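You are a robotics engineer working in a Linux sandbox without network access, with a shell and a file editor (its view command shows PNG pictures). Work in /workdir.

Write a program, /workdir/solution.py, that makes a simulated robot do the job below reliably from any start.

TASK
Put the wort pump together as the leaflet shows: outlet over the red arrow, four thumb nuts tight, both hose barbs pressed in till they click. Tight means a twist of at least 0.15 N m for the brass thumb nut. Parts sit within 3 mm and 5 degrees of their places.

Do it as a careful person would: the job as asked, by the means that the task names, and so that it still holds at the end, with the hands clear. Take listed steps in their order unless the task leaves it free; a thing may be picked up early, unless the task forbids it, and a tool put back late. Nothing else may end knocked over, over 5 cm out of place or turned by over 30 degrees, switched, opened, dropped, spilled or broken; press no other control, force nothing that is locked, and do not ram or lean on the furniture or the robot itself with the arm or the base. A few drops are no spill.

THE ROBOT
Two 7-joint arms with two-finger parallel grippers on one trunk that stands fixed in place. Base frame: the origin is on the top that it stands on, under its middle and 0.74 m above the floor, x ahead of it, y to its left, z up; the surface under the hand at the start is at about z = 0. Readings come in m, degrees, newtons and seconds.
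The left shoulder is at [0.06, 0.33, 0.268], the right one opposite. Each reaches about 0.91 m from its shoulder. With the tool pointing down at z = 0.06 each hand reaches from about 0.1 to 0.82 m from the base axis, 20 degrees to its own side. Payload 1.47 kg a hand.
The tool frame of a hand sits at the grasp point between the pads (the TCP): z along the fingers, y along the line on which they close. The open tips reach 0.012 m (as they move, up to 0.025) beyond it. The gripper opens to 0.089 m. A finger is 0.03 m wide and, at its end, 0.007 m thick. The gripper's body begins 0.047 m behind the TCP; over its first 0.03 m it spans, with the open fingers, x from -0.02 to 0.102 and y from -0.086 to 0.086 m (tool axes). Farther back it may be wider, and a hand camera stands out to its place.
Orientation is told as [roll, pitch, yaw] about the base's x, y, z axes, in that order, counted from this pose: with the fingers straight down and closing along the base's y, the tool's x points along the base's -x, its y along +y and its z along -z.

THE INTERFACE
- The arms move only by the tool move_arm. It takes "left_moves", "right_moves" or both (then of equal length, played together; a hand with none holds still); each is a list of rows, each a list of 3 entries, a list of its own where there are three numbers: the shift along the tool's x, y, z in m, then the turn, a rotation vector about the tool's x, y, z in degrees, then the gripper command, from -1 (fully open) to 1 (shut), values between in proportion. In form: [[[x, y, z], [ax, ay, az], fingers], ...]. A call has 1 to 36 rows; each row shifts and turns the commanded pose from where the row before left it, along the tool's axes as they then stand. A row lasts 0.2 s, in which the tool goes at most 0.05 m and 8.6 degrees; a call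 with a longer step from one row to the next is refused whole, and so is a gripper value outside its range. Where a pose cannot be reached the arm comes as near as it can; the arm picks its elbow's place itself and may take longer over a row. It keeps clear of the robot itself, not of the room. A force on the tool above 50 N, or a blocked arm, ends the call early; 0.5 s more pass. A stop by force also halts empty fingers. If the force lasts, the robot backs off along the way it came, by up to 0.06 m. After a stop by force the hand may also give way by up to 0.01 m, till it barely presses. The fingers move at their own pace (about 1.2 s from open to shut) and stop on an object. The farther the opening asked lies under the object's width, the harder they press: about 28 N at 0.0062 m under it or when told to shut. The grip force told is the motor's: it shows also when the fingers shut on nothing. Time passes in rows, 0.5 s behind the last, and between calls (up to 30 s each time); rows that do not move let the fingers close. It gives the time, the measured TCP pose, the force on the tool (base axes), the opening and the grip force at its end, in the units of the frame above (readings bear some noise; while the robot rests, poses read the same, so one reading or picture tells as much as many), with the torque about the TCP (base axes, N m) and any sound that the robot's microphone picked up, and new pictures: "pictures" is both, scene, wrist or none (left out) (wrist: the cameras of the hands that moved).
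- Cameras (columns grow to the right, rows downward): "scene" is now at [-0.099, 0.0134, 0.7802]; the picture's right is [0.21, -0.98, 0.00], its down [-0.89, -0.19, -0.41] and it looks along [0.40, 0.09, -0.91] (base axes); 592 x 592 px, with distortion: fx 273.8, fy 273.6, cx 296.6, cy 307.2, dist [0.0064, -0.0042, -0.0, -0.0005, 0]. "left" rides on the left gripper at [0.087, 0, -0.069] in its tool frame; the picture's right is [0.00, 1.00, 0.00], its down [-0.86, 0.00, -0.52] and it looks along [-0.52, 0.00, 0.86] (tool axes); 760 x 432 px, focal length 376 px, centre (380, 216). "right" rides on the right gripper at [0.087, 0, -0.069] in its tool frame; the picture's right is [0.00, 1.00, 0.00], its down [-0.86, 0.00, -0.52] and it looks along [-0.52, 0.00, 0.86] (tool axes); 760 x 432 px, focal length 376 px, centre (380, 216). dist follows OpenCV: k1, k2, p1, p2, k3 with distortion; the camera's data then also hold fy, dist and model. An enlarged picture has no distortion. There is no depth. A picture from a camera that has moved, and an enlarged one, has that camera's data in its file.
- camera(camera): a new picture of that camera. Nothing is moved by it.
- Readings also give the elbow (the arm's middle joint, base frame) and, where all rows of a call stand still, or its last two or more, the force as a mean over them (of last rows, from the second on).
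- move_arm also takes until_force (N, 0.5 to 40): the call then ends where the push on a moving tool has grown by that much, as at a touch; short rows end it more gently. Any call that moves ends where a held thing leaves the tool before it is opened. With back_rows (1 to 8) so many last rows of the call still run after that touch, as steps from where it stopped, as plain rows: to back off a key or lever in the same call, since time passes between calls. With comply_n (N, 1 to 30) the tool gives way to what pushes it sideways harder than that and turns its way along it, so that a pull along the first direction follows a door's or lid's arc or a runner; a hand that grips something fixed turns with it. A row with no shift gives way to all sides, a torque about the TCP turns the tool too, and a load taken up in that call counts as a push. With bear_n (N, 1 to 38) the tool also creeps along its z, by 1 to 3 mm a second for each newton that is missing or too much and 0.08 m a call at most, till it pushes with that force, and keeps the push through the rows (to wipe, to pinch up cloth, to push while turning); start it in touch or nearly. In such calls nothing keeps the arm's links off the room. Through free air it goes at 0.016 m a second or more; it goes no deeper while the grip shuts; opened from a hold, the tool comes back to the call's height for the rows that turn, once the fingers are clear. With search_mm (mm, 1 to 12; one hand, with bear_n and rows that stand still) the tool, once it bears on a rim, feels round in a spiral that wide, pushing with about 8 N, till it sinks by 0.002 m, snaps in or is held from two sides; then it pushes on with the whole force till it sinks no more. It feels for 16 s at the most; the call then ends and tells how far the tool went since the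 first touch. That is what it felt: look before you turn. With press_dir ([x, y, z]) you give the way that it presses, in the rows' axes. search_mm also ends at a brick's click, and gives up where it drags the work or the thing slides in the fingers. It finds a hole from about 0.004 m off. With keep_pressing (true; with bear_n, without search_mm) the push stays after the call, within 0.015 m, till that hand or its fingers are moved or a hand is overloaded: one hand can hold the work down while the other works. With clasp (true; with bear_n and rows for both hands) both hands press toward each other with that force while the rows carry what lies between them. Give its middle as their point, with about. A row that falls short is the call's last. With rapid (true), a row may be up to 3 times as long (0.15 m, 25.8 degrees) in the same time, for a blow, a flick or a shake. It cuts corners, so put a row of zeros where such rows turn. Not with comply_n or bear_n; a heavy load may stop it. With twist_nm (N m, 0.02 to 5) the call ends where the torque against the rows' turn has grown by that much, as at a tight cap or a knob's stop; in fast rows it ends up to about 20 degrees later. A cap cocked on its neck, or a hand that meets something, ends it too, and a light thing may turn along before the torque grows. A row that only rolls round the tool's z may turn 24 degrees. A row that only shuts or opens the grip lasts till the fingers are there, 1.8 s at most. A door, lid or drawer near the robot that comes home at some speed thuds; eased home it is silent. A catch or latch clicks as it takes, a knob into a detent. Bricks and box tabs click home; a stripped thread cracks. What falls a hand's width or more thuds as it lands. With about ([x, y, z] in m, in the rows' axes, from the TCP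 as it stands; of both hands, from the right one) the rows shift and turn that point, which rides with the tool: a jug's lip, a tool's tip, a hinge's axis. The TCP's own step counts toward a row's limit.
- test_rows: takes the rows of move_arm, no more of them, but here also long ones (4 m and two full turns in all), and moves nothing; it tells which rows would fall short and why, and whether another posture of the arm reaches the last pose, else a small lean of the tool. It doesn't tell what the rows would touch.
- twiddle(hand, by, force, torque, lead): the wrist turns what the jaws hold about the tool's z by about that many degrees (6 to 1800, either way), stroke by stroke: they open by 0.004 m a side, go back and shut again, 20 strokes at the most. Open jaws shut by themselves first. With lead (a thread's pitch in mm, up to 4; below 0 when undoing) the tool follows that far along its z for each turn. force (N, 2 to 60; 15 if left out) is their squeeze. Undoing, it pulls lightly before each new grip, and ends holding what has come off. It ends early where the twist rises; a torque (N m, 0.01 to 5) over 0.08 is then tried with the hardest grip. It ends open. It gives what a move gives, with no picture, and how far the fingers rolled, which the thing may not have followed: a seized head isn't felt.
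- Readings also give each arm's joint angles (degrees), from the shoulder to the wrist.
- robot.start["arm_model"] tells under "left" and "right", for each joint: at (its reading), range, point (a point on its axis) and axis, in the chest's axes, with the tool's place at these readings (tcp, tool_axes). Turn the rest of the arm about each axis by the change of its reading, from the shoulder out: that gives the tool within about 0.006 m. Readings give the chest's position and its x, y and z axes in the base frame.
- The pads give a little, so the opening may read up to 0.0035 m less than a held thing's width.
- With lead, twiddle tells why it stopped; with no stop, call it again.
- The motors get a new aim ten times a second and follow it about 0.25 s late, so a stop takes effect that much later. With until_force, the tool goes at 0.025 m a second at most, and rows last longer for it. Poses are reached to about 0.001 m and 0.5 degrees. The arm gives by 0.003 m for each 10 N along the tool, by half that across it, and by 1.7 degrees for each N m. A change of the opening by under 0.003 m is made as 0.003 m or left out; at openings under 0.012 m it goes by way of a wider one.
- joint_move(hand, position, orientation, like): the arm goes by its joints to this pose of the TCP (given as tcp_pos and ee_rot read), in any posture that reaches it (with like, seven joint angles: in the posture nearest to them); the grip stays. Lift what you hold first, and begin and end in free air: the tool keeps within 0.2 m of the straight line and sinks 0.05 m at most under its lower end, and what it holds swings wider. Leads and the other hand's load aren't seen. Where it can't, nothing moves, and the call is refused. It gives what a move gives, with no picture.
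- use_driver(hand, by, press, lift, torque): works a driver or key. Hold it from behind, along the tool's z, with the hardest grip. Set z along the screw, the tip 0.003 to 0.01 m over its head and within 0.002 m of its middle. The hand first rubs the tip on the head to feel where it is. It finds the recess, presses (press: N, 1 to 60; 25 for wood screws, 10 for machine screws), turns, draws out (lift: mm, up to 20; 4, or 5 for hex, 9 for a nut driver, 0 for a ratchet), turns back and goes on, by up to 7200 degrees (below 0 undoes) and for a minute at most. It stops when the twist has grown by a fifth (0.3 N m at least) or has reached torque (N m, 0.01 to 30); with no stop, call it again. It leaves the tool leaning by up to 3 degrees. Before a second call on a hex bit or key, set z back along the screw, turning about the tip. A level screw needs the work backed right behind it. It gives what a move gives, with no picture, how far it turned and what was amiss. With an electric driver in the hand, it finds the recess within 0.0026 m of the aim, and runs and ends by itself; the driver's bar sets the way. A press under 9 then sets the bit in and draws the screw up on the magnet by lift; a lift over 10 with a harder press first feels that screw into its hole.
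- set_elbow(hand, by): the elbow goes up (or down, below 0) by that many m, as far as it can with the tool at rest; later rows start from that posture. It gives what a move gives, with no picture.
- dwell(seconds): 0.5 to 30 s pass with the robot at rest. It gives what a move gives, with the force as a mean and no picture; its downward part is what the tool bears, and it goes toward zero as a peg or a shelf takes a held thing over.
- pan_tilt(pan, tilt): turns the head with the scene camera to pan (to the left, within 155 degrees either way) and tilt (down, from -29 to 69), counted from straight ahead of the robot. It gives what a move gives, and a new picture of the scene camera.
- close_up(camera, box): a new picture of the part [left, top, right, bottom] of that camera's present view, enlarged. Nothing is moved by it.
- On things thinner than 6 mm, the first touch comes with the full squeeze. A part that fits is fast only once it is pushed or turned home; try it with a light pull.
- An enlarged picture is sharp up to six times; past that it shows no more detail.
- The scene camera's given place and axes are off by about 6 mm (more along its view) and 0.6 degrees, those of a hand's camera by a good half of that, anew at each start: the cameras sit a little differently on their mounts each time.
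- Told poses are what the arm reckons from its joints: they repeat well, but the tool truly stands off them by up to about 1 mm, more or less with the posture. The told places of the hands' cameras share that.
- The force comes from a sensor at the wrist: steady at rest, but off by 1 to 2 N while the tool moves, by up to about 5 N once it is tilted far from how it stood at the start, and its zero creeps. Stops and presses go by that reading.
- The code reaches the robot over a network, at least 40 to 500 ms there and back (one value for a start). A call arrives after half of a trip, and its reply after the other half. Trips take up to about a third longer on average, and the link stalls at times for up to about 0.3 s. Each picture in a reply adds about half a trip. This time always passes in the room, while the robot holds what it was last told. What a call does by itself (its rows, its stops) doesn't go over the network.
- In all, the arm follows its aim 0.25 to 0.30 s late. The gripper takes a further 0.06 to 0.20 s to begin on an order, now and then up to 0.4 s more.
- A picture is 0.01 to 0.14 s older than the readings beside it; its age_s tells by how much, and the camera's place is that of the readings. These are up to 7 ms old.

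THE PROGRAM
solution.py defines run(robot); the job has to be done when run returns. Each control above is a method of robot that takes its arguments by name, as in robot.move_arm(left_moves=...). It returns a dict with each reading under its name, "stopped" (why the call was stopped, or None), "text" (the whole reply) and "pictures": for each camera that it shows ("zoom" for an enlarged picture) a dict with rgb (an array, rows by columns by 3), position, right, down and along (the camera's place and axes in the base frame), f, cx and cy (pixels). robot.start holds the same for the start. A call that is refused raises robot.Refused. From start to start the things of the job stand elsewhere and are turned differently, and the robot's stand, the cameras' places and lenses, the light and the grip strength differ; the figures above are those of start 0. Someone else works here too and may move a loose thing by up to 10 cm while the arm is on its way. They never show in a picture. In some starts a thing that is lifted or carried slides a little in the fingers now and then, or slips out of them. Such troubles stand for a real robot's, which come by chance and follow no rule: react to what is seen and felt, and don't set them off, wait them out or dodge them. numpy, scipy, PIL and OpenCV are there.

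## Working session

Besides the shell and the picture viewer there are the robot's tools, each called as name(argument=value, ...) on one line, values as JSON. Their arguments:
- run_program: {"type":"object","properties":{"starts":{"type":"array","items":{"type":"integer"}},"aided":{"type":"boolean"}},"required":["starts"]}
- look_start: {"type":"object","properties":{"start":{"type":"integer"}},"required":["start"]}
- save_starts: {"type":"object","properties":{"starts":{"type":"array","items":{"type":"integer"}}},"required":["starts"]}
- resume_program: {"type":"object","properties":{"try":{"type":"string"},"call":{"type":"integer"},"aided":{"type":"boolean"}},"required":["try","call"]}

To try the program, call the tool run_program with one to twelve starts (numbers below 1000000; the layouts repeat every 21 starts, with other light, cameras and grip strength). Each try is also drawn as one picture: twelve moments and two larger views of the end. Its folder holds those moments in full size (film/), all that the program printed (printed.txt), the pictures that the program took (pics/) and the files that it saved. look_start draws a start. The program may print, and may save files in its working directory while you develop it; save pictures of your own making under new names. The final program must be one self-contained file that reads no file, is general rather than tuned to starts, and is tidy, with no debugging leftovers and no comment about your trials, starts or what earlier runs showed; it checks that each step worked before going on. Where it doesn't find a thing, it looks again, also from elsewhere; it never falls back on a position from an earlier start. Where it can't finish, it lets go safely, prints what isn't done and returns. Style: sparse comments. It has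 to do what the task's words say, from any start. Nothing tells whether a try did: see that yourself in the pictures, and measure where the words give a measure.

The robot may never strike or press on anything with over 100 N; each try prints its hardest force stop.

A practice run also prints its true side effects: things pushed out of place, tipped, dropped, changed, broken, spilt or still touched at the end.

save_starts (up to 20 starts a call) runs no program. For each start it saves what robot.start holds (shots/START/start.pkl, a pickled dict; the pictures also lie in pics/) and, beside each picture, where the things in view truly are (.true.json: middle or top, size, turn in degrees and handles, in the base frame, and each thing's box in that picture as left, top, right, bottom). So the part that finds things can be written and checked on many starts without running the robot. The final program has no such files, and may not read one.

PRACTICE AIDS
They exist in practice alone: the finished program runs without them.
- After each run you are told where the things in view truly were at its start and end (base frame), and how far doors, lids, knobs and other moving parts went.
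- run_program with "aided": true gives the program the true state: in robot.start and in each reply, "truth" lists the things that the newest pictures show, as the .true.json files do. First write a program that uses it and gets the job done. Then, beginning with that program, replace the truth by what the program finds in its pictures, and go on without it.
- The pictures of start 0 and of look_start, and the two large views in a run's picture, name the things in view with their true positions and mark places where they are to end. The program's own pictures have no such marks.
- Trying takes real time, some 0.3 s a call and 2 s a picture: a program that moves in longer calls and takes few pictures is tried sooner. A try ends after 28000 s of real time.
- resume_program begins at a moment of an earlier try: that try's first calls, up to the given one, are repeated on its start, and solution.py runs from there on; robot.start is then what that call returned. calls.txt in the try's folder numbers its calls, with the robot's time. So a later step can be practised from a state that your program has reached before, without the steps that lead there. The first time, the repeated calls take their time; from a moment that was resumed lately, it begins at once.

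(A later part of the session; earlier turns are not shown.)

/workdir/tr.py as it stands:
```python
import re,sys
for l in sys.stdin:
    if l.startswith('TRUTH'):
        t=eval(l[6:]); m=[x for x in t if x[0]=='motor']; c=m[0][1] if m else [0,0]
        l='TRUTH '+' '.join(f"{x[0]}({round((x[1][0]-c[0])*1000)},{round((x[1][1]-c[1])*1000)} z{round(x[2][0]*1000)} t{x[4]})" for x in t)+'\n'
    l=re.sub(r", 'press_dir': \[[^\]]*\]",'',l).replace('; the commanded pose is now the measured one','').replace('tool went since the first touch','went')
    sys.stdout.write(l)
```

```bash
cd /workdir && cat src/70_plan.py src/80_handle.py src/90_job.py
```

```text
# ---------------------------------------------------------------- choosing a grasp

# kind: width where it is gripped, height of the finger tips on it, how far above its seat it may be let go
GRIPS = {
    "housing": (0.058, 0.030, 0.0),
    "shaft": (0.008, 0.037, 0.004),
    "washer": (0.022, 0.001, 0.04),
    "impeller": (0.040, 0.010, 0.03),
    "seal": (0.0087, 0.003, 0.005),
    "sleeve": (0.014, 0.004, 0.018),
    "cover": (0.024, 0.011, 0.0),
    "nut": (0.0224, 0.005, 0.0),
    "red barb": (0.022, 0.0135, 0.007),
    "blue barb": (0.022, 0.0135, 0.007),
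}
PAD = 0.015
SEAL_WALL = 0.0246
PICK_BACK, SEAT_RISE = 0.05, 0.075
PICK_PLAY, SEAT_PLAY = 0.010, 0.005


@dataclass
class Hold:
    """How a part sits in the jaws: its frame in the tool's."""
    T: np.ndarray
    width: float
    cost: float = 0.0

    @property
    def lean(self):
        return float(np.degrees(np.arccos(np.clip(-self.T[2, 2], -1, 1))))


@dataclass
class Way:
    """A way for a hand to come down on a part, or with one."""
    hand: Hand
    hold: Hold
    tool: np.ndarray
    postures: np.ndarray
    merit: float
    drop: float = 0.0


def tool_over(yaw, lean, width, beside, height):
    """A tool frame whose pads have their lowest corner at this height and this far beside the z axis."""
    R, side = tool_axes(yaw, lean), 1 if lean >= 0 else -1
    return frame(R, yawed(yaw) @ (side * beside, 0, height) - R @ (-side * PAD, 0, tip_reach(width)))


def upright_holds(part):
    width, tips, _ = GRIPS[part.kind]
    yaws = {"housing": (0, 15, -15, 180, 165, 195), "cover": (0, 22, 45, 68)}.get(part.kind, (0,))
    for lean in (0, 12, -12, 25, 40, 55, 70):
        beside = max(PAD - 0.0004 * abs(lean), 0.004) * np.cos(np.radians(lean))
        for yaw in yaws:
            tool = tool_over(yaw, lean, width, beside, max(tips, 0.0018 - part.T[2, 3]))
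            if part.kind != "seal":
                yield Hold(inverse(tool), width, 0.012 * abs(lean))
            elif lean == 0:
                yield from (Hold(inverse(shifted(tool, (0, side, 0))), width) for side in (SEAL_WALL, -SEAL_WALL))


def lying_holds(part):
    """Holds across a part that lies on its side, and from end to end."""
    width, tips, _ = GRIPS[part.kind]
    radius, length = LOOKS[part.kind][4], part.shape.height
    rest = frame(ON_SIDE, radius * UP)
    for yaw, lean, cost in [(0, a, 0.008 * abs(a - 55)) for a in (55, 45, 65, 30, 15, 0, -12)] + [
            (180, a, 0.46 + 0.02 * abs(a)) for a in (0, -12, 15, 30, 50)]:
        slope = np.radians(abs(lean) + 0.01)
        gentle = min(2 * PAD * np.cos(slope), (radius - 0.002) / np.tan(slope))
        toward_foot = gentle if (yaw == 0) == (lean >= 0) else (radius - 0.002) * np.tan(slope)
        for slide in (0, 0.004, -0.01):
            tool = shifted(tool_over(yaw, lean, width, 0, 0.002), (tips + slide + toward_foot, 0, 0))
            yield Hold(inverse(tool) @ rest, width, cost + 30 * abs(slide))
    for yaw, lean in [(y, a) for y in (90, -90) for a in (0, -12, 15, 30, 50)] if length > 0.03 else []:
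        tool = shifted(tool_over(yaw, lean, length, PAD - 0.00028 * abs(lean), 0.002), (length / 2, 0, 0))
        yield Hold(inverse(tool) @ rest, length, 0.8)


def holds_on(part):
    return list(upright_holds(part) if part.upright else lying_holds(part))


def lift_for(part):
    """How far a part has to rise to come free."""
    return 0.03 if part.kind == "shaft" and part.upright else 0.018


def spins(kind, T):
    """Frames in which a part looks and rests just as in this one."""
    if T[2, 2] > 0.9:
        return [T @ frame(yawed(a)) for a in range(0, 360, SHAPES[kind].symmetry or 15)]
    return [T] + [T @ frame(turn((1, 0, 0), 180), UP * SHAPES[kind].height)] * (kind in ("sleeve", "shaft"))


class Planner(World):
    def ways_to_take(self, hand, part, hold):
        """Ways to take the part with this hold, the best first."""
        tools = [T @ inverse(hold.T) for T in spins(part.kind, part.T)]
        balls = hand_balls(hold.width + PICK_PLAY, hold.width)
        merits, postures = self.reach(hand, tools, balls, lift_for(part), PICK_BACK, part)
        return [Way(hand, hold, tools[k], postures[k], merits[k] - hold.cost)
                for k in np.argsort(-merits) if np.isfinite(merits[k])]

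    def ways_to_put(self, hand, kind, hold, place, drop=0.0):
        """Ways to bring a part with this hold to a place, or as near above it as the fingers can go."""
        balls = hand_balls(hold.width + SEAT_PLAY, hold.width)
        tools = np.array([T @ inverse(hold.T) for T in spins(kind, place)])
        drops, solids = np.zeros(len(tools)), self.solids() + [TABLE]
        while drops.max() < drop - 1e-6:
            tight = gap_to_solids(placed_balls(tools, balls), balls[:, 3], solids) < 0.0008
            if not tight.any():
                break
            tools[tight, 2, 3] += 0.001
            drops += 0.001 * tight
        merits, postures = self.reach(hand, tools, balls, SEAT_RISE - drops.min())
        merits -= 25 * (drops - drops.min())
        return [Way(hand, hold, tools[k], postures[k], merits[k], drops[k])
                for k in np.argsort(-merits) if np.isfinite(merits[k])]

    def ways_to_seat(self, hand, kind, hold, seat):
        if hold.width != GRIPS[kind][0] or hold.lean > (4 if kind == "nut" else 95):
            return []
        return self.ways_to_put(hand, kind, hold, self.motor.T @ seat, GRIPS[kind][2])

    def direct_plan(self, part, seat, known):
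        """The best way to take a part so that the same hand can seat it; known keeps the ways to seat it."""
        best = None
        for hold in sorted(holds_on(part), key=lambda hold: hold.cost):
            for hand in self.hands if best is None or best.merit < 1.7 - hold.cost else []:
                key = hand.name, hold.T.round(4).tobytes()
                ways = self.ways_to_take(hand, part, hold) if known.get(key, True) else []
                if ways and key not in known:
                    known[key] = self.ways_to_seat(hand, part.kind, hold, seat)
                if ways and known[key]:
                    ways[0].merit += known[key][0].merit - 0.15 * (not hand.calibrated)
                    best = ways[0] if best is None or ways[0].merit > best.merit else best
        return best

    def free_spots(self, part):
        """Places on the bench with room for the part, well apart, the handiest for both arms first."""
        spots = self.spots[~self.unseen] * (1, 1, 0)
        room = gap_to_solids(spots[:, None] + 0.01 * UP, np.zeros(1), self.solids())
        reaches = np.array([np.linalg.norm(spots - hand.arm.base, axis=1) for hand in self.hands])
        inner = np.abs(apply(inverse(self.bench), spots)[:, :2] + (BENCH[0] / 2, 0)) < np.array(BENCH) / 2 - 0.08
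        merit = (3 * np.minimum(room, 0.08) - np.abs(reaches - 0.45).max(0)
                 - 0.5 * np.linalg.norm(spots - self.motor.T[:3, 3], axis=1))
        chosen = []
        for k in np.argsort(-merit):
            if (len(chosen) < 12 and inner[k].all() and room[k] > 1.8 * part.shape.radius + 0.02
                    and all(np.linalg.norm(spots[k] - spot) > 0.07 for spot in chosen)):
                chosen.append(spots[k])
        return chosen

    def layovers(self, part, spot):
        """Frames in which the part can be set down on a spot."""
        if part.kind == "shaft" or "barb" in part.kind:
            R, z, yaws = ON_SIDE, LOOKS[part.kind][4], 360
        else:
            R, z, yaws = np.eye(3), 0, part.shape.symmetry
        middle = R @ (0, 0, part.shape.height / 2) * (1, 1, 0)
        return [frame(yawed(yaw) @ R, spot + z * UP - yawed(yaw) @ middle) for yaw in range(0, max(yaws, 1), 45)]

    def relay_plan(self, part, seat, known):
        """A way to take a part, and a place to set it down from which it can be seated."""
        takes, best = [], None
        for hand in self.hands:
            ways = [way for hold in holds_on(part) for way in self.ways_to_take(hand, part, hold)[:1]]
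            takes += sorted(ways, key=lambda way: -way.merit)[:3]
        for tried, spot in enumerate(self.free_spots(part) if takes else []):
            for place in self.layovers(part, spot):
                puts = [(way.merit + put.merit, way) for way in takes
                        for put in self.ways_to_put(way.hand, part.kind, way.hold, place, 0.006)[:1]]
                onward = self.direct_plan(Part(part.kind, place), seat, known) if puts else None
                if onward:
                    merit, way = max(puts, key=lambda put: put[0])
                    if best is None or merit + onward.merit > best[0]:
                        best = merit + onward.merit, way, place
            if best and tried:
                break
        return best and best[1:]


# ---------------------------------------------------------------- taking and placing

def nearest_turn(kind, place, hold, tool):
    """The tool frame nearest to this one that puts the held part in its place."""
    now = inverse(place) @ tool @ hold.T
    yaw = np.degrees(np.arctan2(now[1, 0] - now[0, 1], now[0, 0] + now[1, 1]))
    symmetry = SHAPES[kind].symmetry
    yaw = symmetry * round(yaw / symmetry) if symmetry else yaw
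    return place @ frame(yawed(yaw)) @ inverse(hold.T)


class Handler(Planner):
    def measure(self, hand, part):
        """Find a loose part closely, in an enlarged picture."""
        shape = part.shape
        view = self.look(hand, part.middle, 1.3 * max(2.9 * shape.radius, shape.height) + 0.016)
        view = view.behind(s for other in self.parts if other is not part for s in other.solids())
        match, T = align(view, shape, part.T, 0.007)
        share, T = fit(view, shape, T, yaw_spread(shape, T), reach=0.002)
        dbg("measure", part.kind, round(match, 2), round(share, 2), T[:3, 3].round(4), round(heading(T[:3, 0]), 1))
        keep(view, shape, T, "measure")
        if share < 0.4:
            part.score *= 0.5
            raise Setback(f"the {part.kind} does not look as it should")
        part.T = T

    def take(self, part, way):
        hand, hold = way.hand, way.hold
        self.travel(hand, way.postures[0], way.postures[1:])
        self.note(self.look(hand), hand)
        if part not in self.parts:
            raise Setback(f"the {part.kind} is no longer there")
        self.line(hand, opening=hold.width + PICK_PLAY)
        self.measure(hand, part)
        ways = [w for w in self.ways_to_take(hand, part, hold) if angle_between(w.tool, way.tool) < 20
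                and np.linalg.norm(w.tool[:3, 3] - way.tool[:3, 3]) < 0.03]
        if not ways:
            raise Setback(f"the {part.kind} lies otherwise than it seemed")
        tool = min(ways, key=lambda w: angle_between(w.tool, way.tool)).tool
        above = shifted(tool, lift_for(part) * UP)
        self.line(hand, above @ frame(p=(0, 0, -0.6 * PICK_BACK)))
        try:
            self.glide(hand, above, 0.005)
            self.glide(hand, tool, 0.004)
            self.line(hand, opening=0)
            if not self.holds(hand, hold.width):
                self.line(hand, opening=hold.width + PICK_PLAY)
                raise Setback(f"the jaws did not close on the {part.kind}")
            self.parts.remove(part)
            offset = (inverse(self.pose(hand)) @ tool)[:3, 3] * (1, 0, 1)
            hand.load, hand.hold = part, Hold(shifted(hold.T, offset), hold.width)
        finally:
            self.line(hand, above, step=0.008)
            self.line(hand, above @ frame(p=(0, 0, -PICK_BACK)), step=0.02)
        self.check_load(hand)

    def glide(self, hand, goal, step):
        """A move in which nothing should be touched."""
        reply = self.line(hand, goal, step=step, until_force=7)
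        if reply["stopped"] or np.linalg.norm(self.pose(hand)[:3, 3] - goal[:3, 3]) > 0.004:
            raise Setback(f"the {hand.name} hand did not get where it should: {reply['stopped']}")

    def holds(self, hand, width):
        return width - 0.0048 < self.width(hand) < width + 0.002

    def check_load(self, hand):
        if not self.holds(hand, hand.hold.width):
            raise self.lose_load(hand)

    def lose_load(self, hand):
        kind, hand.load, hand.hold = hand.load.kind, None, None
        self.mishaps = True
        self.hint = self.pose(hand)[:3, 3] * (1, 1, 0)
        self.unseen |= np.linalg.norm(self.spots - self.hint, axis=1) < 0.25
        return Setback(f"the {kind} has left the {hand.name} hand")

    def measure_load(self, hand):
        """Find how the part sits in the jaws."""
        shape, tool = hand.load.shape, self.pose(hand)
        T = tool @ hand.hold.T
        span = 1.25 * max(2.9 * shape.radius, shape.height) + 0.014
        view = self.look(hand, apply(T, (0, 0, shape.height / 2)), span)
        axes = tool[:3, :3]
        firm, rested = fit(view, shape, T, (0.0005, 0.0005, 0, 0, 0, 1.5 * bool(shape.symmetry)), axes, 0.001)
        starts = [align(view, shape, nudged(T, np.array([0, 0, 0, 0, tilt, 0]), axes), 0.008, tool[:3, 0])
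                  for tilt in (0, 5, -5, 10, -10, 16, -16)]
        start = max(starts, key=lambda start: start[0])[1]
        share, slid = fit(view, shape, start, (0.001, 0.0005, 0.001, 0.4, 2.5, 1.5), axes, 0.002)
        kept = firm > 0.8 * share and np.linalg.norm((rested - T)[:3, 3]) < 0.0015
        for X in rested, slid: dbg("in hand", hand.load.kind, kept, round(firm, 2), round(share, 2), "shift", (axes.T @ (X - T)[:3, 3] * 1000).round(2), "turn", (axes.T @ Rotation.from_matrix(X[:3, :3] @ T[:3, :3].T).as_rotvec(degrees=True)).round(2))
        keep(view, shape, rested if kept else slid, "load")
        if max(firm, share) < 0.35:
            raise Setback(f"the {hand.load.kind} does not show in the jaws as it should")
        T = shifted(rested, (T - rested)[:3, 3] / 2) if kept else slid
        hand.hold = Hold(inverse(tool) @ T, hand.hold.width)

    def sight_pump(self, hand):
        """Find the pump closely, as this hand reckons places in its present posture."""
        view = self.look(hand, apply(self.motor.T, (0, 0, 0.1)), 0.15)
        if hand.load:
            view = view.behind(Part(hand.load.kind, self.pose(hand) @ hand.hold.T).solids(0.002))
        T = self.match_pump(view, 0.012)
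        dbg("pump", (T[:3, 3] * 1000).round(2), Rotation.from_matrix(T[:3, :3]).as_euler("xyz", degrees=True).round(2))
        keep(view, Stack(self.fitted), T, "pump")
        self.move_motor(T)
        return view

    def let_go(self, hand, place):
        """Open the jaws a little and rise clear of the part."""
        part, width = hand.load, hand.hold.width
        part.T, part.score, hand.load, hand.hold = place, 1.0, None, None
        self.line(hand, opening=width + SEAT_PLAY)
        self.line(hand, shifted(hand.aim, 0.04 * UP), step=0.01)
        self.line(hand, shifted(hand.aim, 0.03 * UP))
        self.parts.append(part)
        return part

    def set_down(self, hand, place):
        kind = hand.load.kind
        ways = self.ways_to_put(hand, kind, hand.hold, place, 0.008)
        if not ways:
            raise Setback(f"no way to set the {kind} down")
        self.travel(hand, ways[0].postures[0], ways[0].postures[1:])
        self.check_load(hand)
        self.line(hand, shifted(ways[0].tool, 0.02 * UP))
        self.line(hand, shifted(ways[0].tool, -0.0005 * UP), step=0.0025, until_force=4)
        self.let_go(hand, place)


# ---------------------------------------------------------------- the job

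def seat_at(x, y, z):
    return frame(p=np.array([x, y, z]) / 1000)


# The leaflet's steps: the part, its seat on the motor, and how far above the seat it meets what guides it.
STEPS = [
    ("housing", seat_at(0, 0, 66), 0.043),
    ("shaft", seat_at(0, 0, 69), 0.012),
    ("washer", seat_at(0, 0, 78), 0.039),
    ("impeller", seat_at(0, 0, 83), 0.034),
    ("washer", seat_at(0, 0, 106), 0.011),
    ("seal", seat_at(0, 0, 106), 0.006),
    *(("sleeve", seat_at(x, y, 94), 0.037) for x, y in STUDS_MM),
    ("cover", seat_at(0, 0, 112), 0.019),
    *(("nut", seat_at(x, y, 120), 0.011) for x, y in STUDS_MM),
    ("blue barb", seat_at(0, 0, 128), 0.012),
    ("red barb", seat_at(62, 0, 104), 0.012),
]


class Job(Handler):
    def fetch(self, kind, seat):
        """Get a part of this kind into a hand that can seat it."""
        for _ in range(4):
            if not self.loose(kind):
                self.search(kind, self.hint)
            self.hint, known = None, {}
            wanted = COUNTS[kind] - sum(part.kind == kind for part in self.fitted)
            parts = self.loose(kind)[:wanted]
            plans = [(way, part, None) for part in parts for way in [self.direct_plan(part, seat, known)] if way]
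            if not plans:
                plans = [(plan[0], parts[0], plan[1]) for plan in [self.relay_plan(parts[0], seat, known)] if plan]
            if not plans:
                raise Setback(f"no way to take the {kind}")
            way, part, layover = max(plans, key=lambda plan: plan[0].merit)
            dbg("plan", kind, way.hand.name, "lean", round(way.hold.lean), "merit", round(way.merit, 2), layover is not None)
            if not way.hand.calibrated:
                self.calibrate(way.hand)
                continue
            self.take(part, way)
            if layover is None:
                return way.hand
            self.set_down(way.hand, layover)
        raise Setback(f"the {kind} could not be brought to the pump")

    def insert(self, hand, seat, entry):
        kind = hand.load.kind
        ways = self.ways_to_seat(hand, kind, hand.hold, seat)
        if not ways:
            raise Setback(f"no way to seat the {kind} as it is held")
        way = ways[0]
        self.travel(hand, way.postures[0], way.postures[1:])
        self.check_load(hand)
        self.measure_load(hand)
        view = self.sight_pump(hand)
        place = self.motor.T @ seat
        if kind in ("washer", "impeller"):
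            place = self.over_shaft(hand, place)
        tool = nearest_turn(kind, place, hand.hold, self.pose(hand))
        mouth = shifted(tool, (entry + 0.003) * UP)
        self.glide(hand, mouth, 0.005)
        self.lower(hand, tool, way.drop)
        keep(self.look(hand, place[:3, 3] + 0.02 * UP, 0.12), hand.load.shape, self.pose(hand) @ hand.hold.T, "down")

    def lower(self, hand, tool, drop):
        """Bring the part down to within drop of its seat, feeling for the way wherever it catches."""
        self.line(hand, shifted(tool, (drop or -0.002) * UP), step=0.003, until_force=6)
        for _ in range(4):
            left = self.pose(hand)[2, 3] - tool[2, 3]
            dbg("lowered", hand.load.kind, ((self.pose(hand) - tool)[:3, 3] * 1000).round(1), "drop", drop)
            if left < drop + 0.002:
                return True
            self.line(hand, bear_n=9, search_mm=3, press_dir=(-tool[2, :3]).tolist())
        return False

    def over_shaft(self, hand, place):
        shaft = next(part for part in self.fitted if part.kind == "shaft")
        view = self.look(hand, apply(shaft.T, (0, 0, 0.04)), 0.04)
        view = view.behind(s for part in self.fitted if part is not shaft for s in part.solids())
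        view = view.behind(Part(hand.load.kind, self.pose(hand) @ hand.hold.T).solids(0.001))
        match, T = align(view, shaft.shape, shaft.T, 0.004)
        share, T = fit(view, shaft.shape, T, (0.002, 0.002, 0, 0, 0, 0), reach=0.0008)
        dbg("shaft", round(match, 2), round(share, 2), ((T - shaft.T)[:3, 3] * 1000).round(2))
        keep(view, shaft.shape, T, "shaft")
        return shifted(place, apply(T, (0, 0, 0.048)) * (1, 1, 0) - place[:3, 3] * (1, 1, 0))

    def step(self, kind, seat, entry):
        hand = self.fetch(kind, seat)
        self.insert(hand, seat, entry)
        part = self.let_go(hand, self.motor.T @ seat)
        part.seat = seat
        merits, postures, _ = self.viewpoints(hand, part.middle, 0.17, (15, 30))
        self.travel(hand, postures[np.argmax(merits)])
        keep(self.look(hand, part.middle, 0.09), part.shape, part.T, "after")
```

```bash
cd /workdir && cat build.py exp/dev.py exp/e5.py exp/e6.py o.sh exp/lib.py exp/w.py exp/t5.py; ls runs
```

```text
"""python build.py EXP LAST [state.pkl] -> development solution.py"""
import sys,glob,pickle,zlib,base64,re
src=''.join(open(f).read() for f in sorted(glob.glob('/workdir/src/[1-9]*.py')))
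state=None
if len(sys.argv)>3:
    f=sys.argv[3]; call=int(re.search(r'call(\d+)',f).group(1)); state=base64.b64encode(zlib.compress(pickle.dumps((pickle.load(open(f,'rb')),call)))).decode(); print('resume at call',call)
out=src+open('/workdir/exp/dev.py').read()+f'\nLAST={sys.argv[2]}\nSTATE={state!r}\n'+open(f'/workdir/exp/{sys.argv[1]}.py').read()
compile(out,'solution.py','exec'); open('/workdir/solution.py','w').write(out)

import pickle as _pk, time as _tm, traceback as _tb
_LOG=[]; _OUT=open('out.txt','w'); _T0=_tm.time()
def dbg(*a): print(*a,file=_OUT,flush=True)
_call=Rig.call
def _logged(self,control,**kw):
    try: r=_call(self,control,**kw)
    except self.robot.Refused as e:
        dbg('   REFUSED',control,e); raise
    e=dict(control=control,kw=kw,text=r['text'],truth=r.get('truth'),state={k:v for k,v in self.state.items() if k not in('pictures','text','truth','arm_model')},mounts={h.name:h.mount.copy() for h in self.hands})
    if r.get('pictures'): e['pics']={k:{a:b for a,b in p.items() if a!='rgb'} for k,p in r['pictures'].items()}
    _LOG.append(e)
    h=kw.get('hand') or ('left' if 'left_moves' in kw else 'right' if 'right_moves' in kw else None); s=self.state
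    extra=' / '.join(l for l in r['text'].split('\n') if not l.startswith(('left_','right_','chest','head pan','clock','stops so far')))
    opts={k:v for k,v in kw.items() if not k.endswith('_moves') and k not in('hand','position','orientation','like')}
    if h and control!='test_rows': dbg(f'   {len(_LOG)} {control[:5]} {h[0]} t{s["clock"]} r{_tm.time()-_T0:.0f}',s[h+'_tcp_pos'],s[h+'_ee_rot'],'F',s[h+'_wrist_force'],'w',s[h+'_width'],s[h+'_finger_force'],opts or '',extra[:260])
    else: dbg(f'   {len(_LOG)} {control}',opts or '',extra[:200] if control=='test_rows' else '')
    return r
Rig.call=_logged
def _save(robot): _pk.dump(dict(log=_LOG,start={k:v for k,v in robot.start.items() if k!='pictures'}),open('log.pkl','wb')); dbg('real',round(_tm.time()-_T0),'cpu',round(_tm.process_time()))
import os as _os
_os.makedirs('ov',exist_ok=True)
def keep(view,shape,T,tag):
    im=view.rgb.copy()
    for u in view.outline(shape,T)[1]: im[int(round(u[1])),int(round(u[0]))]=(255,0,255)
    cv2.imwrite(f'ov/{len(_LOG):03d}_{tag}.jpg',im[...,::-1],[1,92])
    _LOG[-1].setdefault('fits',[]).append(dict(tag=tag,T=T.copy(),blockers=[(type(b).__name__,dict(b.__dict__)) for b in view.blockers]))
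def tell():
    t=next((e['truth'] for e in _LOG[::-1] if e['truth']),[]); m=[x for x in t if x['name']=='pump motor']
    dbg('TRUTH',[(x['name'].split()[-1],x['centre'],x['foot_top_z'],x['yaw'],x['tilt']) for x in t if x['foot_top_z'][1]>0.06])
def snapshot(g,i):
    def enc(p): return dict(kind=p.kind,T=p.T,score=p.score,seat=p.seat)
    d={k:v for k,v in g.__dict__.items() if k not in('robot','state','hands','parts','motor','board','room')}
    d['parts']=[enc(p) for p in g.parts]; d['room']=[dict(s.__dict__) for s in g.room]; d['step']=i
    d['hands']=[{k:v for k,v in h.__dict__.items() if k not in('arm','load','hold')} for h in g.hands]
    d['start']={k:_START[k] for k in('arm_model','chest position')}
    _pk.dump(d,open(f'state_{i:02d}_call{len(_LOG)+_BASE}.pkl','wb'))
_BASE=0; _START=None
def restore(robot,cls,blob):
    global _BASE,_START
    import base64,zlib
    d,_BASE=_pk.loads(zlib.decompress(base64.b64decode(blob))); _START=d.pop('start')
    g=cls.__new__(cls); g.robot,g.state=robot,robot.start; g.hands=[]
    for hd in d.pop('hands'):
        h=Hand.__new__(Hand); h.__dict__.update(hd); h.arm=Arm(_START['arm_model'][h.name],np.array(_START['chest position'])); h.load=h.hold=None; g.hands.append(h)
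    g.parts=[]
    for e in d.pop('parts'):
        p=Part(e['kind'],e['T']); p.score,p.seat=e['score'],e['seat']; g.parts.append(p)
    g.motor,g.board=[next(p for p in g.parts if p.kind==k) for k in('motor','board')]
    g.room=[]
    for e in d.pop('room'): s=Solid.__new__(Solid); s.__dict__.update(e); g.room.append(s)
    i=d.pop('step'); g.__dict__.update(d); return g,i
def run(robot):
    global _START
    try:
        if STATE: g,first=restore(robot,Job,STATE)
        else:
            _START=robot.start; g=Job(robot); g.survey(); first=0
            dbg([(p.kind,p.middle.round(3).tolist(),round(p.score,2)) for p in g.parts])
            g.calibrate(min(g.hands,key=lambda h:abs(np.linalg.norm(h.arm.base-g.motor.T[:3,3])-0.42)))
        for i,s in list(enumerate(STEPS))[first:LAST]:
            snapshot(g,i); dbg('=== step',i,s[0]); g.step(*s); tell()
        snapshot(g,LAST)
    except Exception: dbg(_tb.format_exc()); print('ERR')
    try: dbg('mounts',[(h.mount[:3,3]*1000).round(2) for h in g.hands])
    except Exception: pass
    _save(robot)
def run(robot):
    g,first=restore(robot,Job,STATE)
    try:
        kind,seat,entry=STEPS[15]
        hand=g.fetch(kind,seat); way=g.ways_to_seat(hand,kind,hand.hold,seat)[0]
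        g.travel(hand,way.postures[0],way.postures[1:]); g.measure_load(hand); g.line(hand,shifted(way.tool,.025*UP)); g.sight_pump(hand)
        place=g.motor.T@seat
        tool=nearest_turn(kind,place,hand.hold,g.pose(hand))
        def res(*a):
            dbg('RESULT',*a,((g.pose(hand)-tool)[:3,3]*1000).round(1),g.read(hand,'wrist_force'),g.read(hand,'wrist_torque'),way.drop)
        def tr():
            keep(g.look(hand,apply(place,(0,0,.02)),.08),SHAPES[kind],place,'n')
            dbg([(x['centre'],x['tilt'],x['foot_top_z']) for x in g.state['truth'] if 'barb' in x['name'] and x['centre'][2]>.1 or 'motor' in x['name']])
        g.line(hand,shifted(tool,.016*UP)); g.line(hand,shifted(tool,way.drop*UP),step=.002,until_force=5); res('touch'); tr()
        g.line(hand,bear_n=5,search_mm=3,press_dir=(-tool[2,:3]).tolist()); res('search'); tr()
        for f in (12,20,28):
            r=g.line(hand,bear_n=f,press_dir=(-tool[2,:3]).tolist(),search_mm=1); res('push',f); dbg({k:v for k,v in r.items() if 'sound' in k or 'hear' in k})
            if 'click' in r['text']: break
        tr()
        part=g.let_go(hand,place); part.seat=seat; tr()
        tools=[frame(tool_axes(y),apply(place,(0,0,.045+tip_reach(0)))) for y in range(0,360,15)]
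        g.parts.remove(part); merits,post=g.reach(hand,tools,hand_balls(0.0),0.04); g.parts.append(part); k=np.argmax(merits); tool=tools[k]
        g.line(hand,opening=0); g.travel(hand,post[k,0]); tr()
        g.line(hand,shifted(tool,.012*UP)); g.line(hand,shifted(tool,-.003*UP),step=.002,until_force=4); res('top')
        for f in (8,14,20,26,32):
            r=g.call('move_arm',**{hand.name+'_moves':[[[0,0,0],[0,0,0],1]]*6},bear_n=f); res('press',f)
            if 'click' in r['text']: dbg(r['text'][-300:]); break
        hand.aim=g.pose(hand); g.line(hand,shifted(tool,.04*UP),opening=.04); tr()
    except Exception: dbg(_tb.format_exc()); print('ERR')
    _save(robot)
#!/bin/bash
# o.sh RUN [grep pattern]
sed 's/\(left\|right\) joints allow[^/]*//; s/the force on the tool changed by as much as was asked; the commanded pose now lies on the row.s line, as far along as the tool got/FORCE/' /workdir/runs/$1*/out.txt | python /workdir/tr.py | grep -E "${2:-.}" | cut -c1-${3:-330}
import pickle,time,sys,glob,json,os
sys.path.insert(0,'/workdir')
from mont import mont
from PIL import Image
for _f in sorted(glob.glob('/workdir/src/[1-9]*.py')): exec(compile(open(_f).read(),_f,'exec'))
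NAME={'pump motor':'motor','pump housing':'housing','thrust washer':'washer','impeller':'impeller','housing seal':'seal','pump cover':'cover','stud sleeve':'sleeve','brass thumb nut':'nut','blue hose barb':'blue barb','red hose barb':'red barb','ceramic shaft':'shaft'}
def load(run):
    L=pickle.load(open(f'/workdir/runs/{run}/log.pkl','rb'))
    for i,e in enumerate(L['log']):
        for k,p in e.get('pics',{}).items():
            p['file']=None
    files=sorted(f for f in glob.glob(f'/workdir/runs/{run}/pics/*.png') if not os.path.basename(f).startswith('000'))
    pics=[p for e in L['log'] for p in e.get('pics',{}).values()]
    assert len(pics)==len(files),(len(pics),len(files))
    for p,f in zip(pics,files): p['file']=f
    return L
def pic(e):
    p=dict(list(e['pics'].values())[0]); p['rgb']=np.array(Image.open(p['file']).convert('RGB')); return p
def view_of(e,mount=True):
    h=e['kw'].get('camera'); return View(pic(e),e['mounts'][h] if mount and h in HANDS else np.eye(4))
def truth_frame(t):
    k=NAME.get(t['name']); c=np.array(t['centre'],float); R=yawed(t['yaw'])
    if k is None: return None,None
    if 'barb' in k and t['tilt']>45: R=R@turn((0,1,0),90)
    o=c-R@(0.0145 if k=='housing' else 0,0,SHAPES[k].height/2)
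    return k,frame(R,o)
def draw(im,v,shape,T,col=(255,0,255),blockers=(),s=1):
    for u in v.outline(shape,T)[1]:
        u=(u+0.5)*s-0.5
        if 0<=u[0]<im.shape[1]-1 and 0<=u[1]<im.shape[0]-1: im[int(round(u[1])),int(round(u[0]))]=col

class FR:
    def __init__(s,st):
        s.start=dict(st); s.start.setdefault('pictures',{h:dict(f=376,rgb=np.zeros((432,760,3))) for h in HANDS})
# offline planning test on the survey runs, parts from the head's pictures
exec(open('/workdir/exp/lib.py').read())
def world(run):
    L=load(run); g=Planner(FR(L['start'])); es=[e for e in L['log'] if 'pics' in e]; g.state=es[0]['state']
    whole=view_of(es[0]); g.map_room(whole); whole.blockers=g.blockers()
    g.motor=detect(whole,['motor'],g.bench)[0]; g.board=detect(whole,['board'],g.bench)[0]; g.motor.seat=np.eye(4); g.parts+=[g.motor,g.board]
    grid = np.mgrid[-BENCH[0] + 0.02:-0.02:0.025, -BENCH[1] / 2 + 0.02:BENCH[1] / 2:0.025, 0.012:1]
    spots = apply(g.bench, grid.reshape(3, -1).T); room = gap_to_solids(spots[:, None], np.zeros(1), g.solids())
    g.spots = spots[(room > 0.005) & np.all([np.linalg.norm(spots - h.arm.base, axis=1) > 0.07 for h in g.hands], 0)]; g.unseen = np.ones(len(g.spots), bool)
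    for e in es[1:]:
        g.state=e['state']; h=e['kw']['camera']; h=g.hands[HANDS.index(h)] if h in HANDS else None
        v=view_of(e); v.blockers=g.blockers(h); g.note(v,h)
    for h in g.hands: h.calibrated=True
    return g
S=lambda x,y,z:frame(p=np.array((x,y,z))/1000)
STEPS=[('housing',S(0,0,66)),('shaft',S(0,0,72)),('washer',S(0,0,77)),('impeller',S(0,0,82)),('washer',S(0,0,105)),('seal',S(0,0,106))]+[('sleeve',S(x,y,94)) for x,y in STUDS_MM]+[('cover',S(0,0,112))]+[('nut',S(x,y,120)) for x,y in STUDS_MM]+[('blue barb',S(0,0,128)),('red barb',S(62,0,104))]
# offline planning test on the survey runs, parts from the head's pictures
exec(open('/workdir/exp/lib.py').read())
def world(run):
    L=load(run); g=Planner(FR(L['start'])); es=[e for e in L['log'] if 'pics' in e]; g.state=es[0]['state']
    whole=view_of(es[0]); g.map_room(whole); whole.blockers=g.blockers()
    g.motor=detect(whole,['motor'],g.bench)[0]; g.board=detect(whole,['board'],g.bench)[0]; g.motor.seat=np.eye(4); g.parts+=[g.motor,g.board]
    grid = np.mgrid[-BENCH[0] + 0.02:-0.02:0.025, -BENCH[1] / 2 + 0.02:BENCH[1] / 2:0.025, 0.012:1]
    spots = apply(g.bench, grid.reshape(3, -1).T); room = gap_to_solids(spots[:, None], np.zeros(1), g.solids())
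    g.spots = spots[(room > 0.005) & np.all([np.linalg.norm(spots - h.arm.base, axis=1) > 0.07 for h in g.hands], 0)]; g.unseen = np.ones(len(g.spots), bool)
    for e in es[1:]:
        g.state=e['state']; h=e['kw']['camera']; h=g.hands[HANDS.index(h)] if h in HANDS else None
        v=view_of(e); v.blockers=g.blockers(h); g.note(v,h)
    for h in g.hands: h.calibrated=True
    return g
S=lambda x,y,z:frame(p=np.array((x,y,z))/1000)
STEPS=[('housing',S(0,0,66)),('shaft',S(0,0,72)),('washer',S(0,0,77)),('impeller',S(0,0,82)),('washer',S(0,0,105)),('seal',S(0,0,106))]+[('sleeve',S(x,y,94)) for x,y in STUDS_MM]+[('cover',S(0,0,112))]+[('nut',S(x,y,120)) for x,y in STUDS_MM]+[('blue barb',S(0,0,128)),('red barb',S(62,0,104))]
for run in sys.argv[1:]:
    g=world(run); print(run,'motor',g.motor.T[:2,3].round(2),{k:len(g.loose(k)) for k in COUNTS if len(g.loose(k))!=COUNTS[k]})
    for kind,seat in STEPS:
        t=time.time(); known={}; P=g.loose(kind)
        if not P: print('  ',kind,'none'); p=Part(kind,np.eye(4)); g.parts.append(p)
        else:
            p=P[0]; w=g.direct_plan(p,seat,known)
            if w: 
                put=known[w.hand.name,w.hold.T.round(4).tobytes()][0]
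                print('  ',kind,p.middle[:2].round(2),w.hand.name,'lean',round(w.hold.lean),'merit',round(w.merit,2),'drop',round(put.drop*1000),round(time.time()-t,1))
            else:
                r=g.relay_plan(p,seat,known); print('  ',kind,p.middle[:2].round(2),'RELAY',r and (r[0].hand.name,round(r[0].hold.lean),r[0].hold.width,round(r[0].merit,2),r[1][:2,3].round(2)),round(time.time()-t,1))
        p.seat=seat; p.T=g.motor.T@seat
002_start0
003_start14
004_start14
005_start14
006_start6
007_start0
007_start12
007_start16
007_start2
007_start22
007_start24
007_start26
007_start32
007_start4
007_start6
008_start2
009_start2
010_start2
011_start2
012_start2
013_start2
014_start2
015_start2
016_start2
017_start2
018_start2
019_start2
020_start2
```

```bash
cd /workdir && for r in 017 018 019; do echo == $r; ./o.sh $r . 230 | tail -n 62 | head -70; done 2>&1 | cut -c1-230 | head -170
```

```text
== 017
right_ee_rot: [0.1, 0.1, 157.4]
right_wrist_force: [-0.1, -0.4, 0.4]
right_mean force: [-0.11, -0.41, 0.45]
right_wrist_torque: [0.05, -0.01, -0.02]
right_width: 0.0191
right_finger_force: 0.0
right_joint angles: [-0.5, -44.8, 0.3, 114.9, 0.1, 109.8, 22.3]
right_elbow: [-0.1092, -0.328, 0.513]
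chest position: [0.0, 0.0, 0.2681]
chest axes: [[1.0, 0.0, 0.0], [0.0, 1.0, 0.0], [0.0, 0.0, 1.0]]
head pan, tilt: [20.5, 60.0]
fingers rolled: 720.0
strokes: 6
   23 twidd l t609.6 [0.355, 0.1826, 0.1476] [-0.7, -1.3, -50.5] F [0.3, -0.2, 0.4] w 0.0345 0.1 {'by': 1800, 'lead': 1.0, 'torque': 0.25} fingers rolled: 1050.0 / strokes: 7
RESULT tw 1800 [ 1.5 -0.9 -1.1] [ 0.3 -0.2  0.4] [0.03 0.04 0.  ] [  84.2  -38.5  -56.6  150.5  -36.5   57.8 -175.3]
   24 close_up {'camera': 'left', 'box': [210, 206, 533, 389]} 
[{'name': 'brass thumb nut', 'centre': [0.354, 0.182, 0.128], 'size': [0.023, 0.023, 0.016], 'yaw': 84.0, 'tilt': 0, 'foot_top_z': [0.12, 0.136]}]
force: [-0.26, 0.11, 0.17]
left_wrist_torque: [0.03, 0.04, 0.0]
left_width: 0.0345
left_finger_force: 0.1
left_joint angles: [84.2, -38.5, -56.6, 150.5, -36.5, 57.8, -175.3]
left_elbow: [0.088, 0.493, 0.5151]
right_tcp_pos: [0.2626, -0.3294, 0.4555]
right_ee_rot: [0.1, 0.1, 157.4]
right_wrist_force: [0.0, -0.1, 0.4]
right_mean force: [0.0, -0.1, 0.48]
right_wrist_torque: [0.0, 0.01, -0.02]
right_width: 0.0191
right_finger_force: 0.0
right_joint angles: [-0.5, -44.8, 0.3, 114.9, 0.1, 109.8, 22.3]
right_elbow: [-0.1092, -0.328, 0.513]
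chest position: [0.0, 0.0, 0.2681]
chest axes: [[1.0, 0.0, 0.0], [0.0, 1.0, 0.0], [0.0, 0.0, 1.0]]
head pan, tilt: [20.5, 60.0]
fingers rolled: 1050.0
strokes: 7
   25 twidd l t633.0 [0.3544, 0.1822, 0.147] [0.9, 1.2, 130.7] F [0.1, -0.4, 0.2] w 0.0345 0.0 {'by': 1800, 'lead': 1.0, 'torque': 0.25} fingers rolled: 40.0 / strokes: 2 / stopped: the twist at the wrist rose to the torque asked 
RESULT tw 1800 [ 0.9 -1.3 -1.7] [ 0.1 -0.4  0.2] [ 0.06  0.01 -0.01] [ 44.  -22.6 -18.1 152.6  -7.5  48.4 -17.3]
   26 close_up {'camera': 'left', 'box': [215, 211, 536, 394]} 
[{'name': 'brass thumb nut', 'centre': [0.354, 0.182, 0.128], 'size': [0.023, 0.023, 0.016], 'yaw': 27.0, 'tilt': 0, 'foot_top_z': [0.12, 0.136]}]
]
left_width: 0.0345
left_finger_force: 0.0
left_joint angles: [44.0, -22.6, -18.1, 152.6, -7.5, 48.4, -17.3]
left_elbow: [0.0231, 0.3879, 0.5581]
right_tcp_pos: [0.2626, -0.3294, 0.4555]
right_ee_rot: [0.1, 0.1, 157.4]
right_wrist_force: [0.0, 0.0, 0.5]
right_mean force: [0.01, -0.05, 0.51]
right_wrist_torque: [-0.01, 0.01, -0.02]
right_width: 0.0191
right_finger_force: 0.0
right_joint angles: [-0.5, -44.8, 0.3, 114.9, 0.1, 109.8, 22.3]
right_elbow: [-0.1092, -0.328, 0.513]
chest position: [0.0, 0.0, 0.2681]
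chest axes: [[1.0, 0.0, 0.0], [0.0, 1.0, 0.0], [0.0, 0.0, 1.0]]
head pan, tilt: [20.5, 60.0]
fingers rolled: 40.0
strokes: 2
stopped: the twist at the wrist rose to the torque asked for
real 868 cpu 3
== 018
   25 move_ l t496.5 r166 [0.3542, 0.1823, 0.1553] [0.1, 0.3, -93.2] F [-1.2, -1.1, 0.4] w 0.0229 28.6 {'rapid': True} 
RESULT back [-0.2 -0.3  5.3] [-1.2 -1.1  0.4] [0.1  0.02 0.03] [ 23.5 -22.    3.3 151.3   1.1  50.6 112.6]
   26 move_ l t499.3 r186 [0.3538, 0.1822, 0.1546] [0.0, 0.0, 26.7] F [-2.3, -2.6, 0.4] w 0.0229 28.0 {'twist_nm': 0.1} 
RESULT turn 4 [-0.6 -0.4  4.6] [-2.3 -2.6  0.4] [0.02 0.   0.03] [  65.4  -27.5  -38.   150.7  -20.7   53.4 -109.9]
   27 move_ l t503.6 r197 [0.3541, 0.1825, 0.1548] [-0.1, 0.2, -93.3] F [-2.1, 0.0, 0.7] w 0.0229 28.2  
RESULT back [-0.3 -0.1  4.8] [-2.1  0.   0.7] [0.1  0.02 0.03] [ 22.8 -21.8   3.9 151.2   1.7  50.8 112. ]
   28 move_ l t506.3 r214 [0.3536, 0.1821, 0.1541] [-0.1, -0.1, 26.5] F [-0.8, -2.0, 0.6] w 0.0229 27.7 {'twist_nm': 0.1} 
RESULT turn 5 [-0.8 -0.5  4.1] [-0.8 -2.   0.6] [-0.12 -0.02 -0.02] [  65.   -27.4  -37.6  150.9  -20.7   53.2 -110.1]
   29 move_ l t510.7 r226 [0.3541, 0.1827, 0.1543] [-0.2, 0.1, -93.1] F [-1.5, -0.1, 0.5] w 0.0229 27.7 {'rapid': True} 
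RESULT back [-0.3  0.1  4.3] [-1.5 -0.1  0.5] [0.05 0.04 0.03] [ 22.8 -21.7   3.7 151.2   1.7  50.7 112.1]
   30 move_ l t513.4 r242 [0.3536, 0.182, 0.1535] [-0.1, -0.2, 26.2] F [0.2, -4.6, 0.2] w 0.0229 28.1 {'twist_nm': 0.1} 
RESULT turn 6 [-0.8 -0.6  3.5] [ 0.2 -4.6  0.2] [-0.12 -0.05  0.02] [  64.9  -27.4  -37.5  151.   -20.8   53.  -110.3]
   31 close_up {'camera': 'left', 'box': [221, 202, 529, 377]} 
[([0.332, 0.225, 0.065], -108.0), ([0.354, 0.182, 0.13], -12.0)]
   32 move_ l t518.4 r257 [0.3542, 0.1833, 0.1536] [0.0, -0.1, -93.4] F [-1.4, -0.5, 0.5] w 0.0229 28.3  
RESULT back [-0.2  0.7  3.6] [-1.4 -0.5  0.5] [0.07 0.   0.02] [ 22.7 -21.9   3.7 151.6   1.9  50.3 111.6]
   33 move_ l t521.2 r275 [0.3533, 0.1818, 0.1531] [-0.1, 0.1, 26.6] F [-1.2, -3.6, 0.6] w 0.0229 27.7 {'twist_nm': 0.1} 
RESULT turn 7 [-1.1 -0.8  3.1] [-1.2 -3.6  0.6] [ 0.05 -0.04  0.02] [  64.6  -27.2  -37.3  151.   -20.1   52.9 -110.5]
   34 move_ l t525.5 r288 [0.3544, 0.1827, 0.1521] [0.0, 0.1, -93.3] F [-0.9, -0.6, 0.2] w 0.0229 27.7 {'rapid': True} 
RESULT back [-0.   0.1  2.1] [-0.9 -0.6  0.2] [0.08 0.06 0.03] [ 23.  -21.6   3.6 151.6   1.6  50.1 112. ]
   35 close_up {'camera': 'left', 'box': [219, 202, 531, 379]} 
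[([0.332, 0.225, 0.065], -108.0), ([0.354, 0.182, 0.129], 107.0)]
   36 move_ l t533.5 r342 [0.3537, 0.182, 0.1516] [0.1, 0.1, 28.4] F [-2.1, -2.5, 0.1] w 0.0223 27.8 {'twist_nm': 0.05} 
RESULT slow 0 [-0.7 -0.6  1.6] [-2.1 -2.5  0.1] [0.04 0.06 0.02] [  64.   -26.5  -36.8  150.9  -19.6   52.6 -109.2]
   37 move_ l t538.0 r354 [0.3539, 0.1828, 0.1521] [-0.1, 0.1, -91.1] F [-2.0, -0.3, 0.6] w 0.0223 28.1  
RESULT back [-0.5  0.2  2.1] [-2.  -0.3  0.6] [0.09 0.06 0.02] [ 22.4 -21.6   4.2 151.5   2.   50.2 114. ]
   38 move_ l t546.4 r406 [0.3537, 0.182, 0.1514] [-0.2, -0.1, 30.6] F [-1.8, -2.2, 0.5] w 0.0223 27.6 {'twist_nm': 0.05} 
RESULT slow 1 [-0.7 -0.6  1.4] [-1.8 -2.2  0.5] [-0.08  0.02  0.03] [  62.3  -26.3  -35.2  151.3  -18.9   52.  -107.5]
   39 move_ l t550.8 r420 [0.3542, 0.1828, 0.1518] [-0.2, 0.1, -89.0] F [-1.7, -0.6, 0.9] w 0.0223 28.0  
RESULT back [-0.2  0.2  1.8] [-1.7 -0.6  0.9] [0.05 0.06 0.03] [ 20.8 -21.5   5.7 151.5   2.7  50.2 115.4]
   40 move_ l t551.8 r426 [0.3541, 0.1827, 0.1518] [0.0, 0.3, -92.1] F [0.3, -0.8, 0.4] w 0.0223 27.6  
RESULT step 0 [-0.3  0.1  1.8] [ 0.3 -0.8  0.4] [0.07 0.21 0.03] [ 21.3 -21.6   5.5 151.6   2.3  50.  112.7]
   41 move_ l t552.7 r431 [0.3542, 0.1827, 0.1518] [0.1, 0.3, -94.9] F [0.1, -0.3, 0.2] w 0.0223 28.6  
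RESULT step 1 [-0.2  0.1  1.8] [ 0.1 -0.3  0.2] [0.07 0.01 0.05] [ 21.7 -21.6   5.1 151.6   2.   50.  110.2]
   42 move_ l t553.7 r436 [0.3542, 0.1827, 0.1518] [0.1, 0.3, -98.0] F [0.0, -0.4, 0.5] w 0.0223 27.2  
RESULT step 2 [-0.2  0.1  1.8] [ 0.  -0.4  0.5] [ 0.07 -0.02  0.05] [ 22.1 -21.6   4.7 151.6   1.8  50.  107.2]
   43 move_ l t554.7 r442 [0.3542, 0.1827, 0.1518] [0.1, 0.3, -101.0] F [0.2, -0.4, 0.0] w 0.0223 28.3  
RESULT step 3 [-0.2  0.1  1.8] [ 0.2 -0.4  0. ] [0.03 0.02 0.08] [ 22.5 -21.6   4.3 151.6   1.6  50.  104.4]
   44 move_ l t555.7 r448 [0.3542, 0.1827, 0.1518] [0.1, 0.4, -104.0] F [-0.1, -0.6, 0.3] w 0.0223 27.9  
RESULT step 4 [-0.2  0.1  1.8] [-0.1 -0.6  0.3] [ 0.1  -0.03  0.09] [ 22.9 -21.6   3.8 151.6   1.4  49.9 101.6]
   45 move_ l t556.6 r454 [0.3542, 0.1827, 0.1518] [0.1, 0.4, -107.0] F [0.6, -0.1, 0.2] w 0.0223 27.8  
RESULT step 5 [-0.2  0.1  1.8] [ 0.6 -0.1  0.2] [0.04 0.01 0.07] [ 23.4 -21.6   3.4 151.6   1.2  49.9  98.8]
   46 move_ l t557.5 r460 [0.3543, 0.1827, 0.1518] [0.0, 0.4, -110.2] F [-0.2, -0.4, 0.9] w 0.0223 28.2  
RESULT step 6 [-0.1  0.1  1.8] [-0.2 -0.4  0.9] [0.07 0.04 0.1 ] [ 2.600e+01 -2.160e+01  8.000e-01  1.517e+02 -1.000e-01  4.990e+01
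  9.660e+01]
   47 move_ l t558.5 r467 [0.3543, 0.1827, 0.1518] [0.0, 0.4, -112.7] F [0.1, -0.3, 0.6] w 0.0223 28.3  
RESULT step 7 [-0.1  0.1  1.8] [ 0.1 -0.3  0.6] [0.01 0.03 0.13] [ 26.3 -21.6   0.5 151.7  -0.2  49.9  94.2]
   48 move_ l t559.5 r474 [0.3543, 0.1826, 0.1518] [0.0, 0.4, -116.0] F [-0.1, -0.1, 0.8] w 0.0223 27.6  
RESULT step 8 [-0.1 -0.   1.8] [-0.1 -0.1  0.8] [0.08 0.03 0.15] [ 26.7 -21.6   0.  151.7  -0.4  49.9  91.1]
   49 move_ l t560.5 r481 [0.3543, 0.1826, 0.1518] [0.0, 0.4, -119.0] F [0.0, -0.3, 0.4] w 0.0223 28.3  
RESULT step 9 [-0.1 -0.   1.8] [ 0.  -0.3  0.4] [0.04 0.01 0.17] [ 27.2 -21.6  -0.4 151.7  -0.7  49.9  88.2]
   50 move_ l t561.4 r487 [0.3544, 0.1826, 0.1518] [0.0, 0.4, -121.7] F [-0.2, -0.3, 0.6] w 0.0223 27.7  
RESULT step 10 [-0.  -0.   1.8] [-0.2 -0.3  0.6] [0.04 0.   0.18] [ 27.6 -21.5  -0.8 151.6  -0.8  49.9  85.7]
   51 move_ l t562.4 r494 [0.3544, 0.1827, 0.1518] [0.0, 0.3, -124.8] F [-0.3, -0.6, 0.3] w 0.0223 27.8  
RESULT step 11 [-0.   0.1  1.8] [-0.3 -0.6  0.3] [ 0.02 -0.05  0.27] [ 28.  -21.5  -1.2 151.6  -1.   49.9  82.7]
   52 move_ l t563.3 r501 [0.3545, 0.1827, 0.1518] [0.0, 0.3, -127.7] F [0.1, -0.1, 0.7] w 0.0223 27.7  
RESULT step 12 [0.1 0.1 1.8] [ 0.1 -0.1  0.7] [0.01 0.   0.27] [ 28.4 -21.5  -1.6 151.6  -1.2  49.9  80. ]
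   53 move_ l t564.3 r506 [0.3545, 0.1827, 0.1518] [0.0, 0.4, -130.5] F [1.1, -0.8, 0.3] w 0.0223 27.6  
RESULT step 13 [0.1 0.1 1.8] [ 1.1 -0.8  0.3] [0.12 0.05 0.24] [ 28.8 -21.6  -2.  151.7  -1.4  49.8  77.3]
   54 close_up {'camera': 'left', 'box': [219, 203, 531, 380]} 
[([0.332, 0.225, 0.065], -108.0), ([0.354, 0.182, 0.128], -51.0)]
real 509 cpu 3
== 019
plan blue barb left lean 60 merit 1.18 False
   1 joint l t446.9 r5 [0.436, 0.205, 0.1808] [2.2, 34.7, 129.1] F [0.2, -1.4, 0.1] w 0.0293 0.2  
   2 joint l t448.6 r7 [0.4677, 0.2927, 0.0933] [0.0, 29.9, 162.4] F [0.0, -0.4, 1.0] w 0.0293 0.0  
   3 camera {'camera': 'left'} 
   4 move_ l t451.6 r12 [0.4674, 0.2928, 0.0931] [-0.2, 29.9, 162.3] F [0.0, -0.3, 1.0] w 0.0319 0.1  
   5 close_up {'camera': 'left', 'box': [268, 166, 528, 314]} 
measure blue barb 0.7 0.9 [0.5071 0.2684 0.011 ] 161.3
   6 move_ l t453.2 r15 [0.4657, 0.2825, 0.0754] [-0.2, 29.9, 161.3] F [-0.3, -0.2, 0.6] w 0.0319 0.2  
   7 move_ l t455.4 r17 [0.4802, 0.2777, 0.0493] [-0.2, 29.9, 161.3] F [-0.2, -0.3, 0.9] w 0.0319 0.0 {'until_force': 7} 
   8 move_ l t457.1 r19 [0.4799, 0.2778, 0.0316] [-0.2, 29.9, 161.3] F [-0.2, -0.3, 1.1] w 0.0319 0.1 {'until_force': 7} 
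   9 move_ l t458.7 r22 [0.4797, 0.2778, 0.0315] [-0.2, 29.9, 161.3] F [-0.2, -0.3, 1.1] w 0.022 27.9  
   10 move_ l t460.1 r24 [0.4799, 0.2774, 0.0497] [-0.2, 29.9, 161.4] F [-0.1, -0.1, 0.9] w 0.022 28.4  
   11 move_ l t461.4 r27 [0.4557, 0.2858, 0.0934] [-0.2, 29.9, 161.3] F [-0.5, -0.4, 0.6] w 0.022 27.8  
   REFUSED joint_move it found no way there; nothing moved
   12 joint l t463.4 r31 [0.4903, 0.1866, 0.1179] [29.7, 22.8, 175.3] F [0.6, -0.5, 0.0] w 0.022 27.9  
   13 joint l t464.9 r34 [0.466, 0.1405, 0.1484] [42.8, -1.4, 176.3] F [1.3, -1.1, -0.5] w 0.022 28.3  
   14 joint l t467.1 r38 [0.3509, 0.234, 0.232] [0.2, -60.1, -153.4] F [1.4, -1.8, -1.1] w 0.022 28.0  
   15 close_up {'camera': 'left', 'box': [194, 201, 555, 406]} 
in hand blue barb True 0.91 0.89 shift [1.19 0.   0.  ] turn [0. 0. 0.]
in hand blue barb True 0.91 0.89 shift [ 1.49 -0.05 -0.32] turn [ 0.01  0.27 -0.26]
   16 close_up {'camera': 'left', 'box': [0, 0, 760, 432]} 
Traceback (most recent call last):
  File "solution.py", line 1759, in run
    g.travel(hand,way.postures[0],way.postures[1:]); g.measure_load(hand); g.sight_pump(hand)
                                                                           ~~~~~~~~~~~~^^^^^^
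  File "solution.py", line 1575, in sight_pump
    T = self.match_pump(view, 0.012)
  File "solution.py", line 1252, in match_pump
    raise Setback("the pump is not where it was")
<run_path>.Setback: the pump is not where it was
real 44 cpu 3
```

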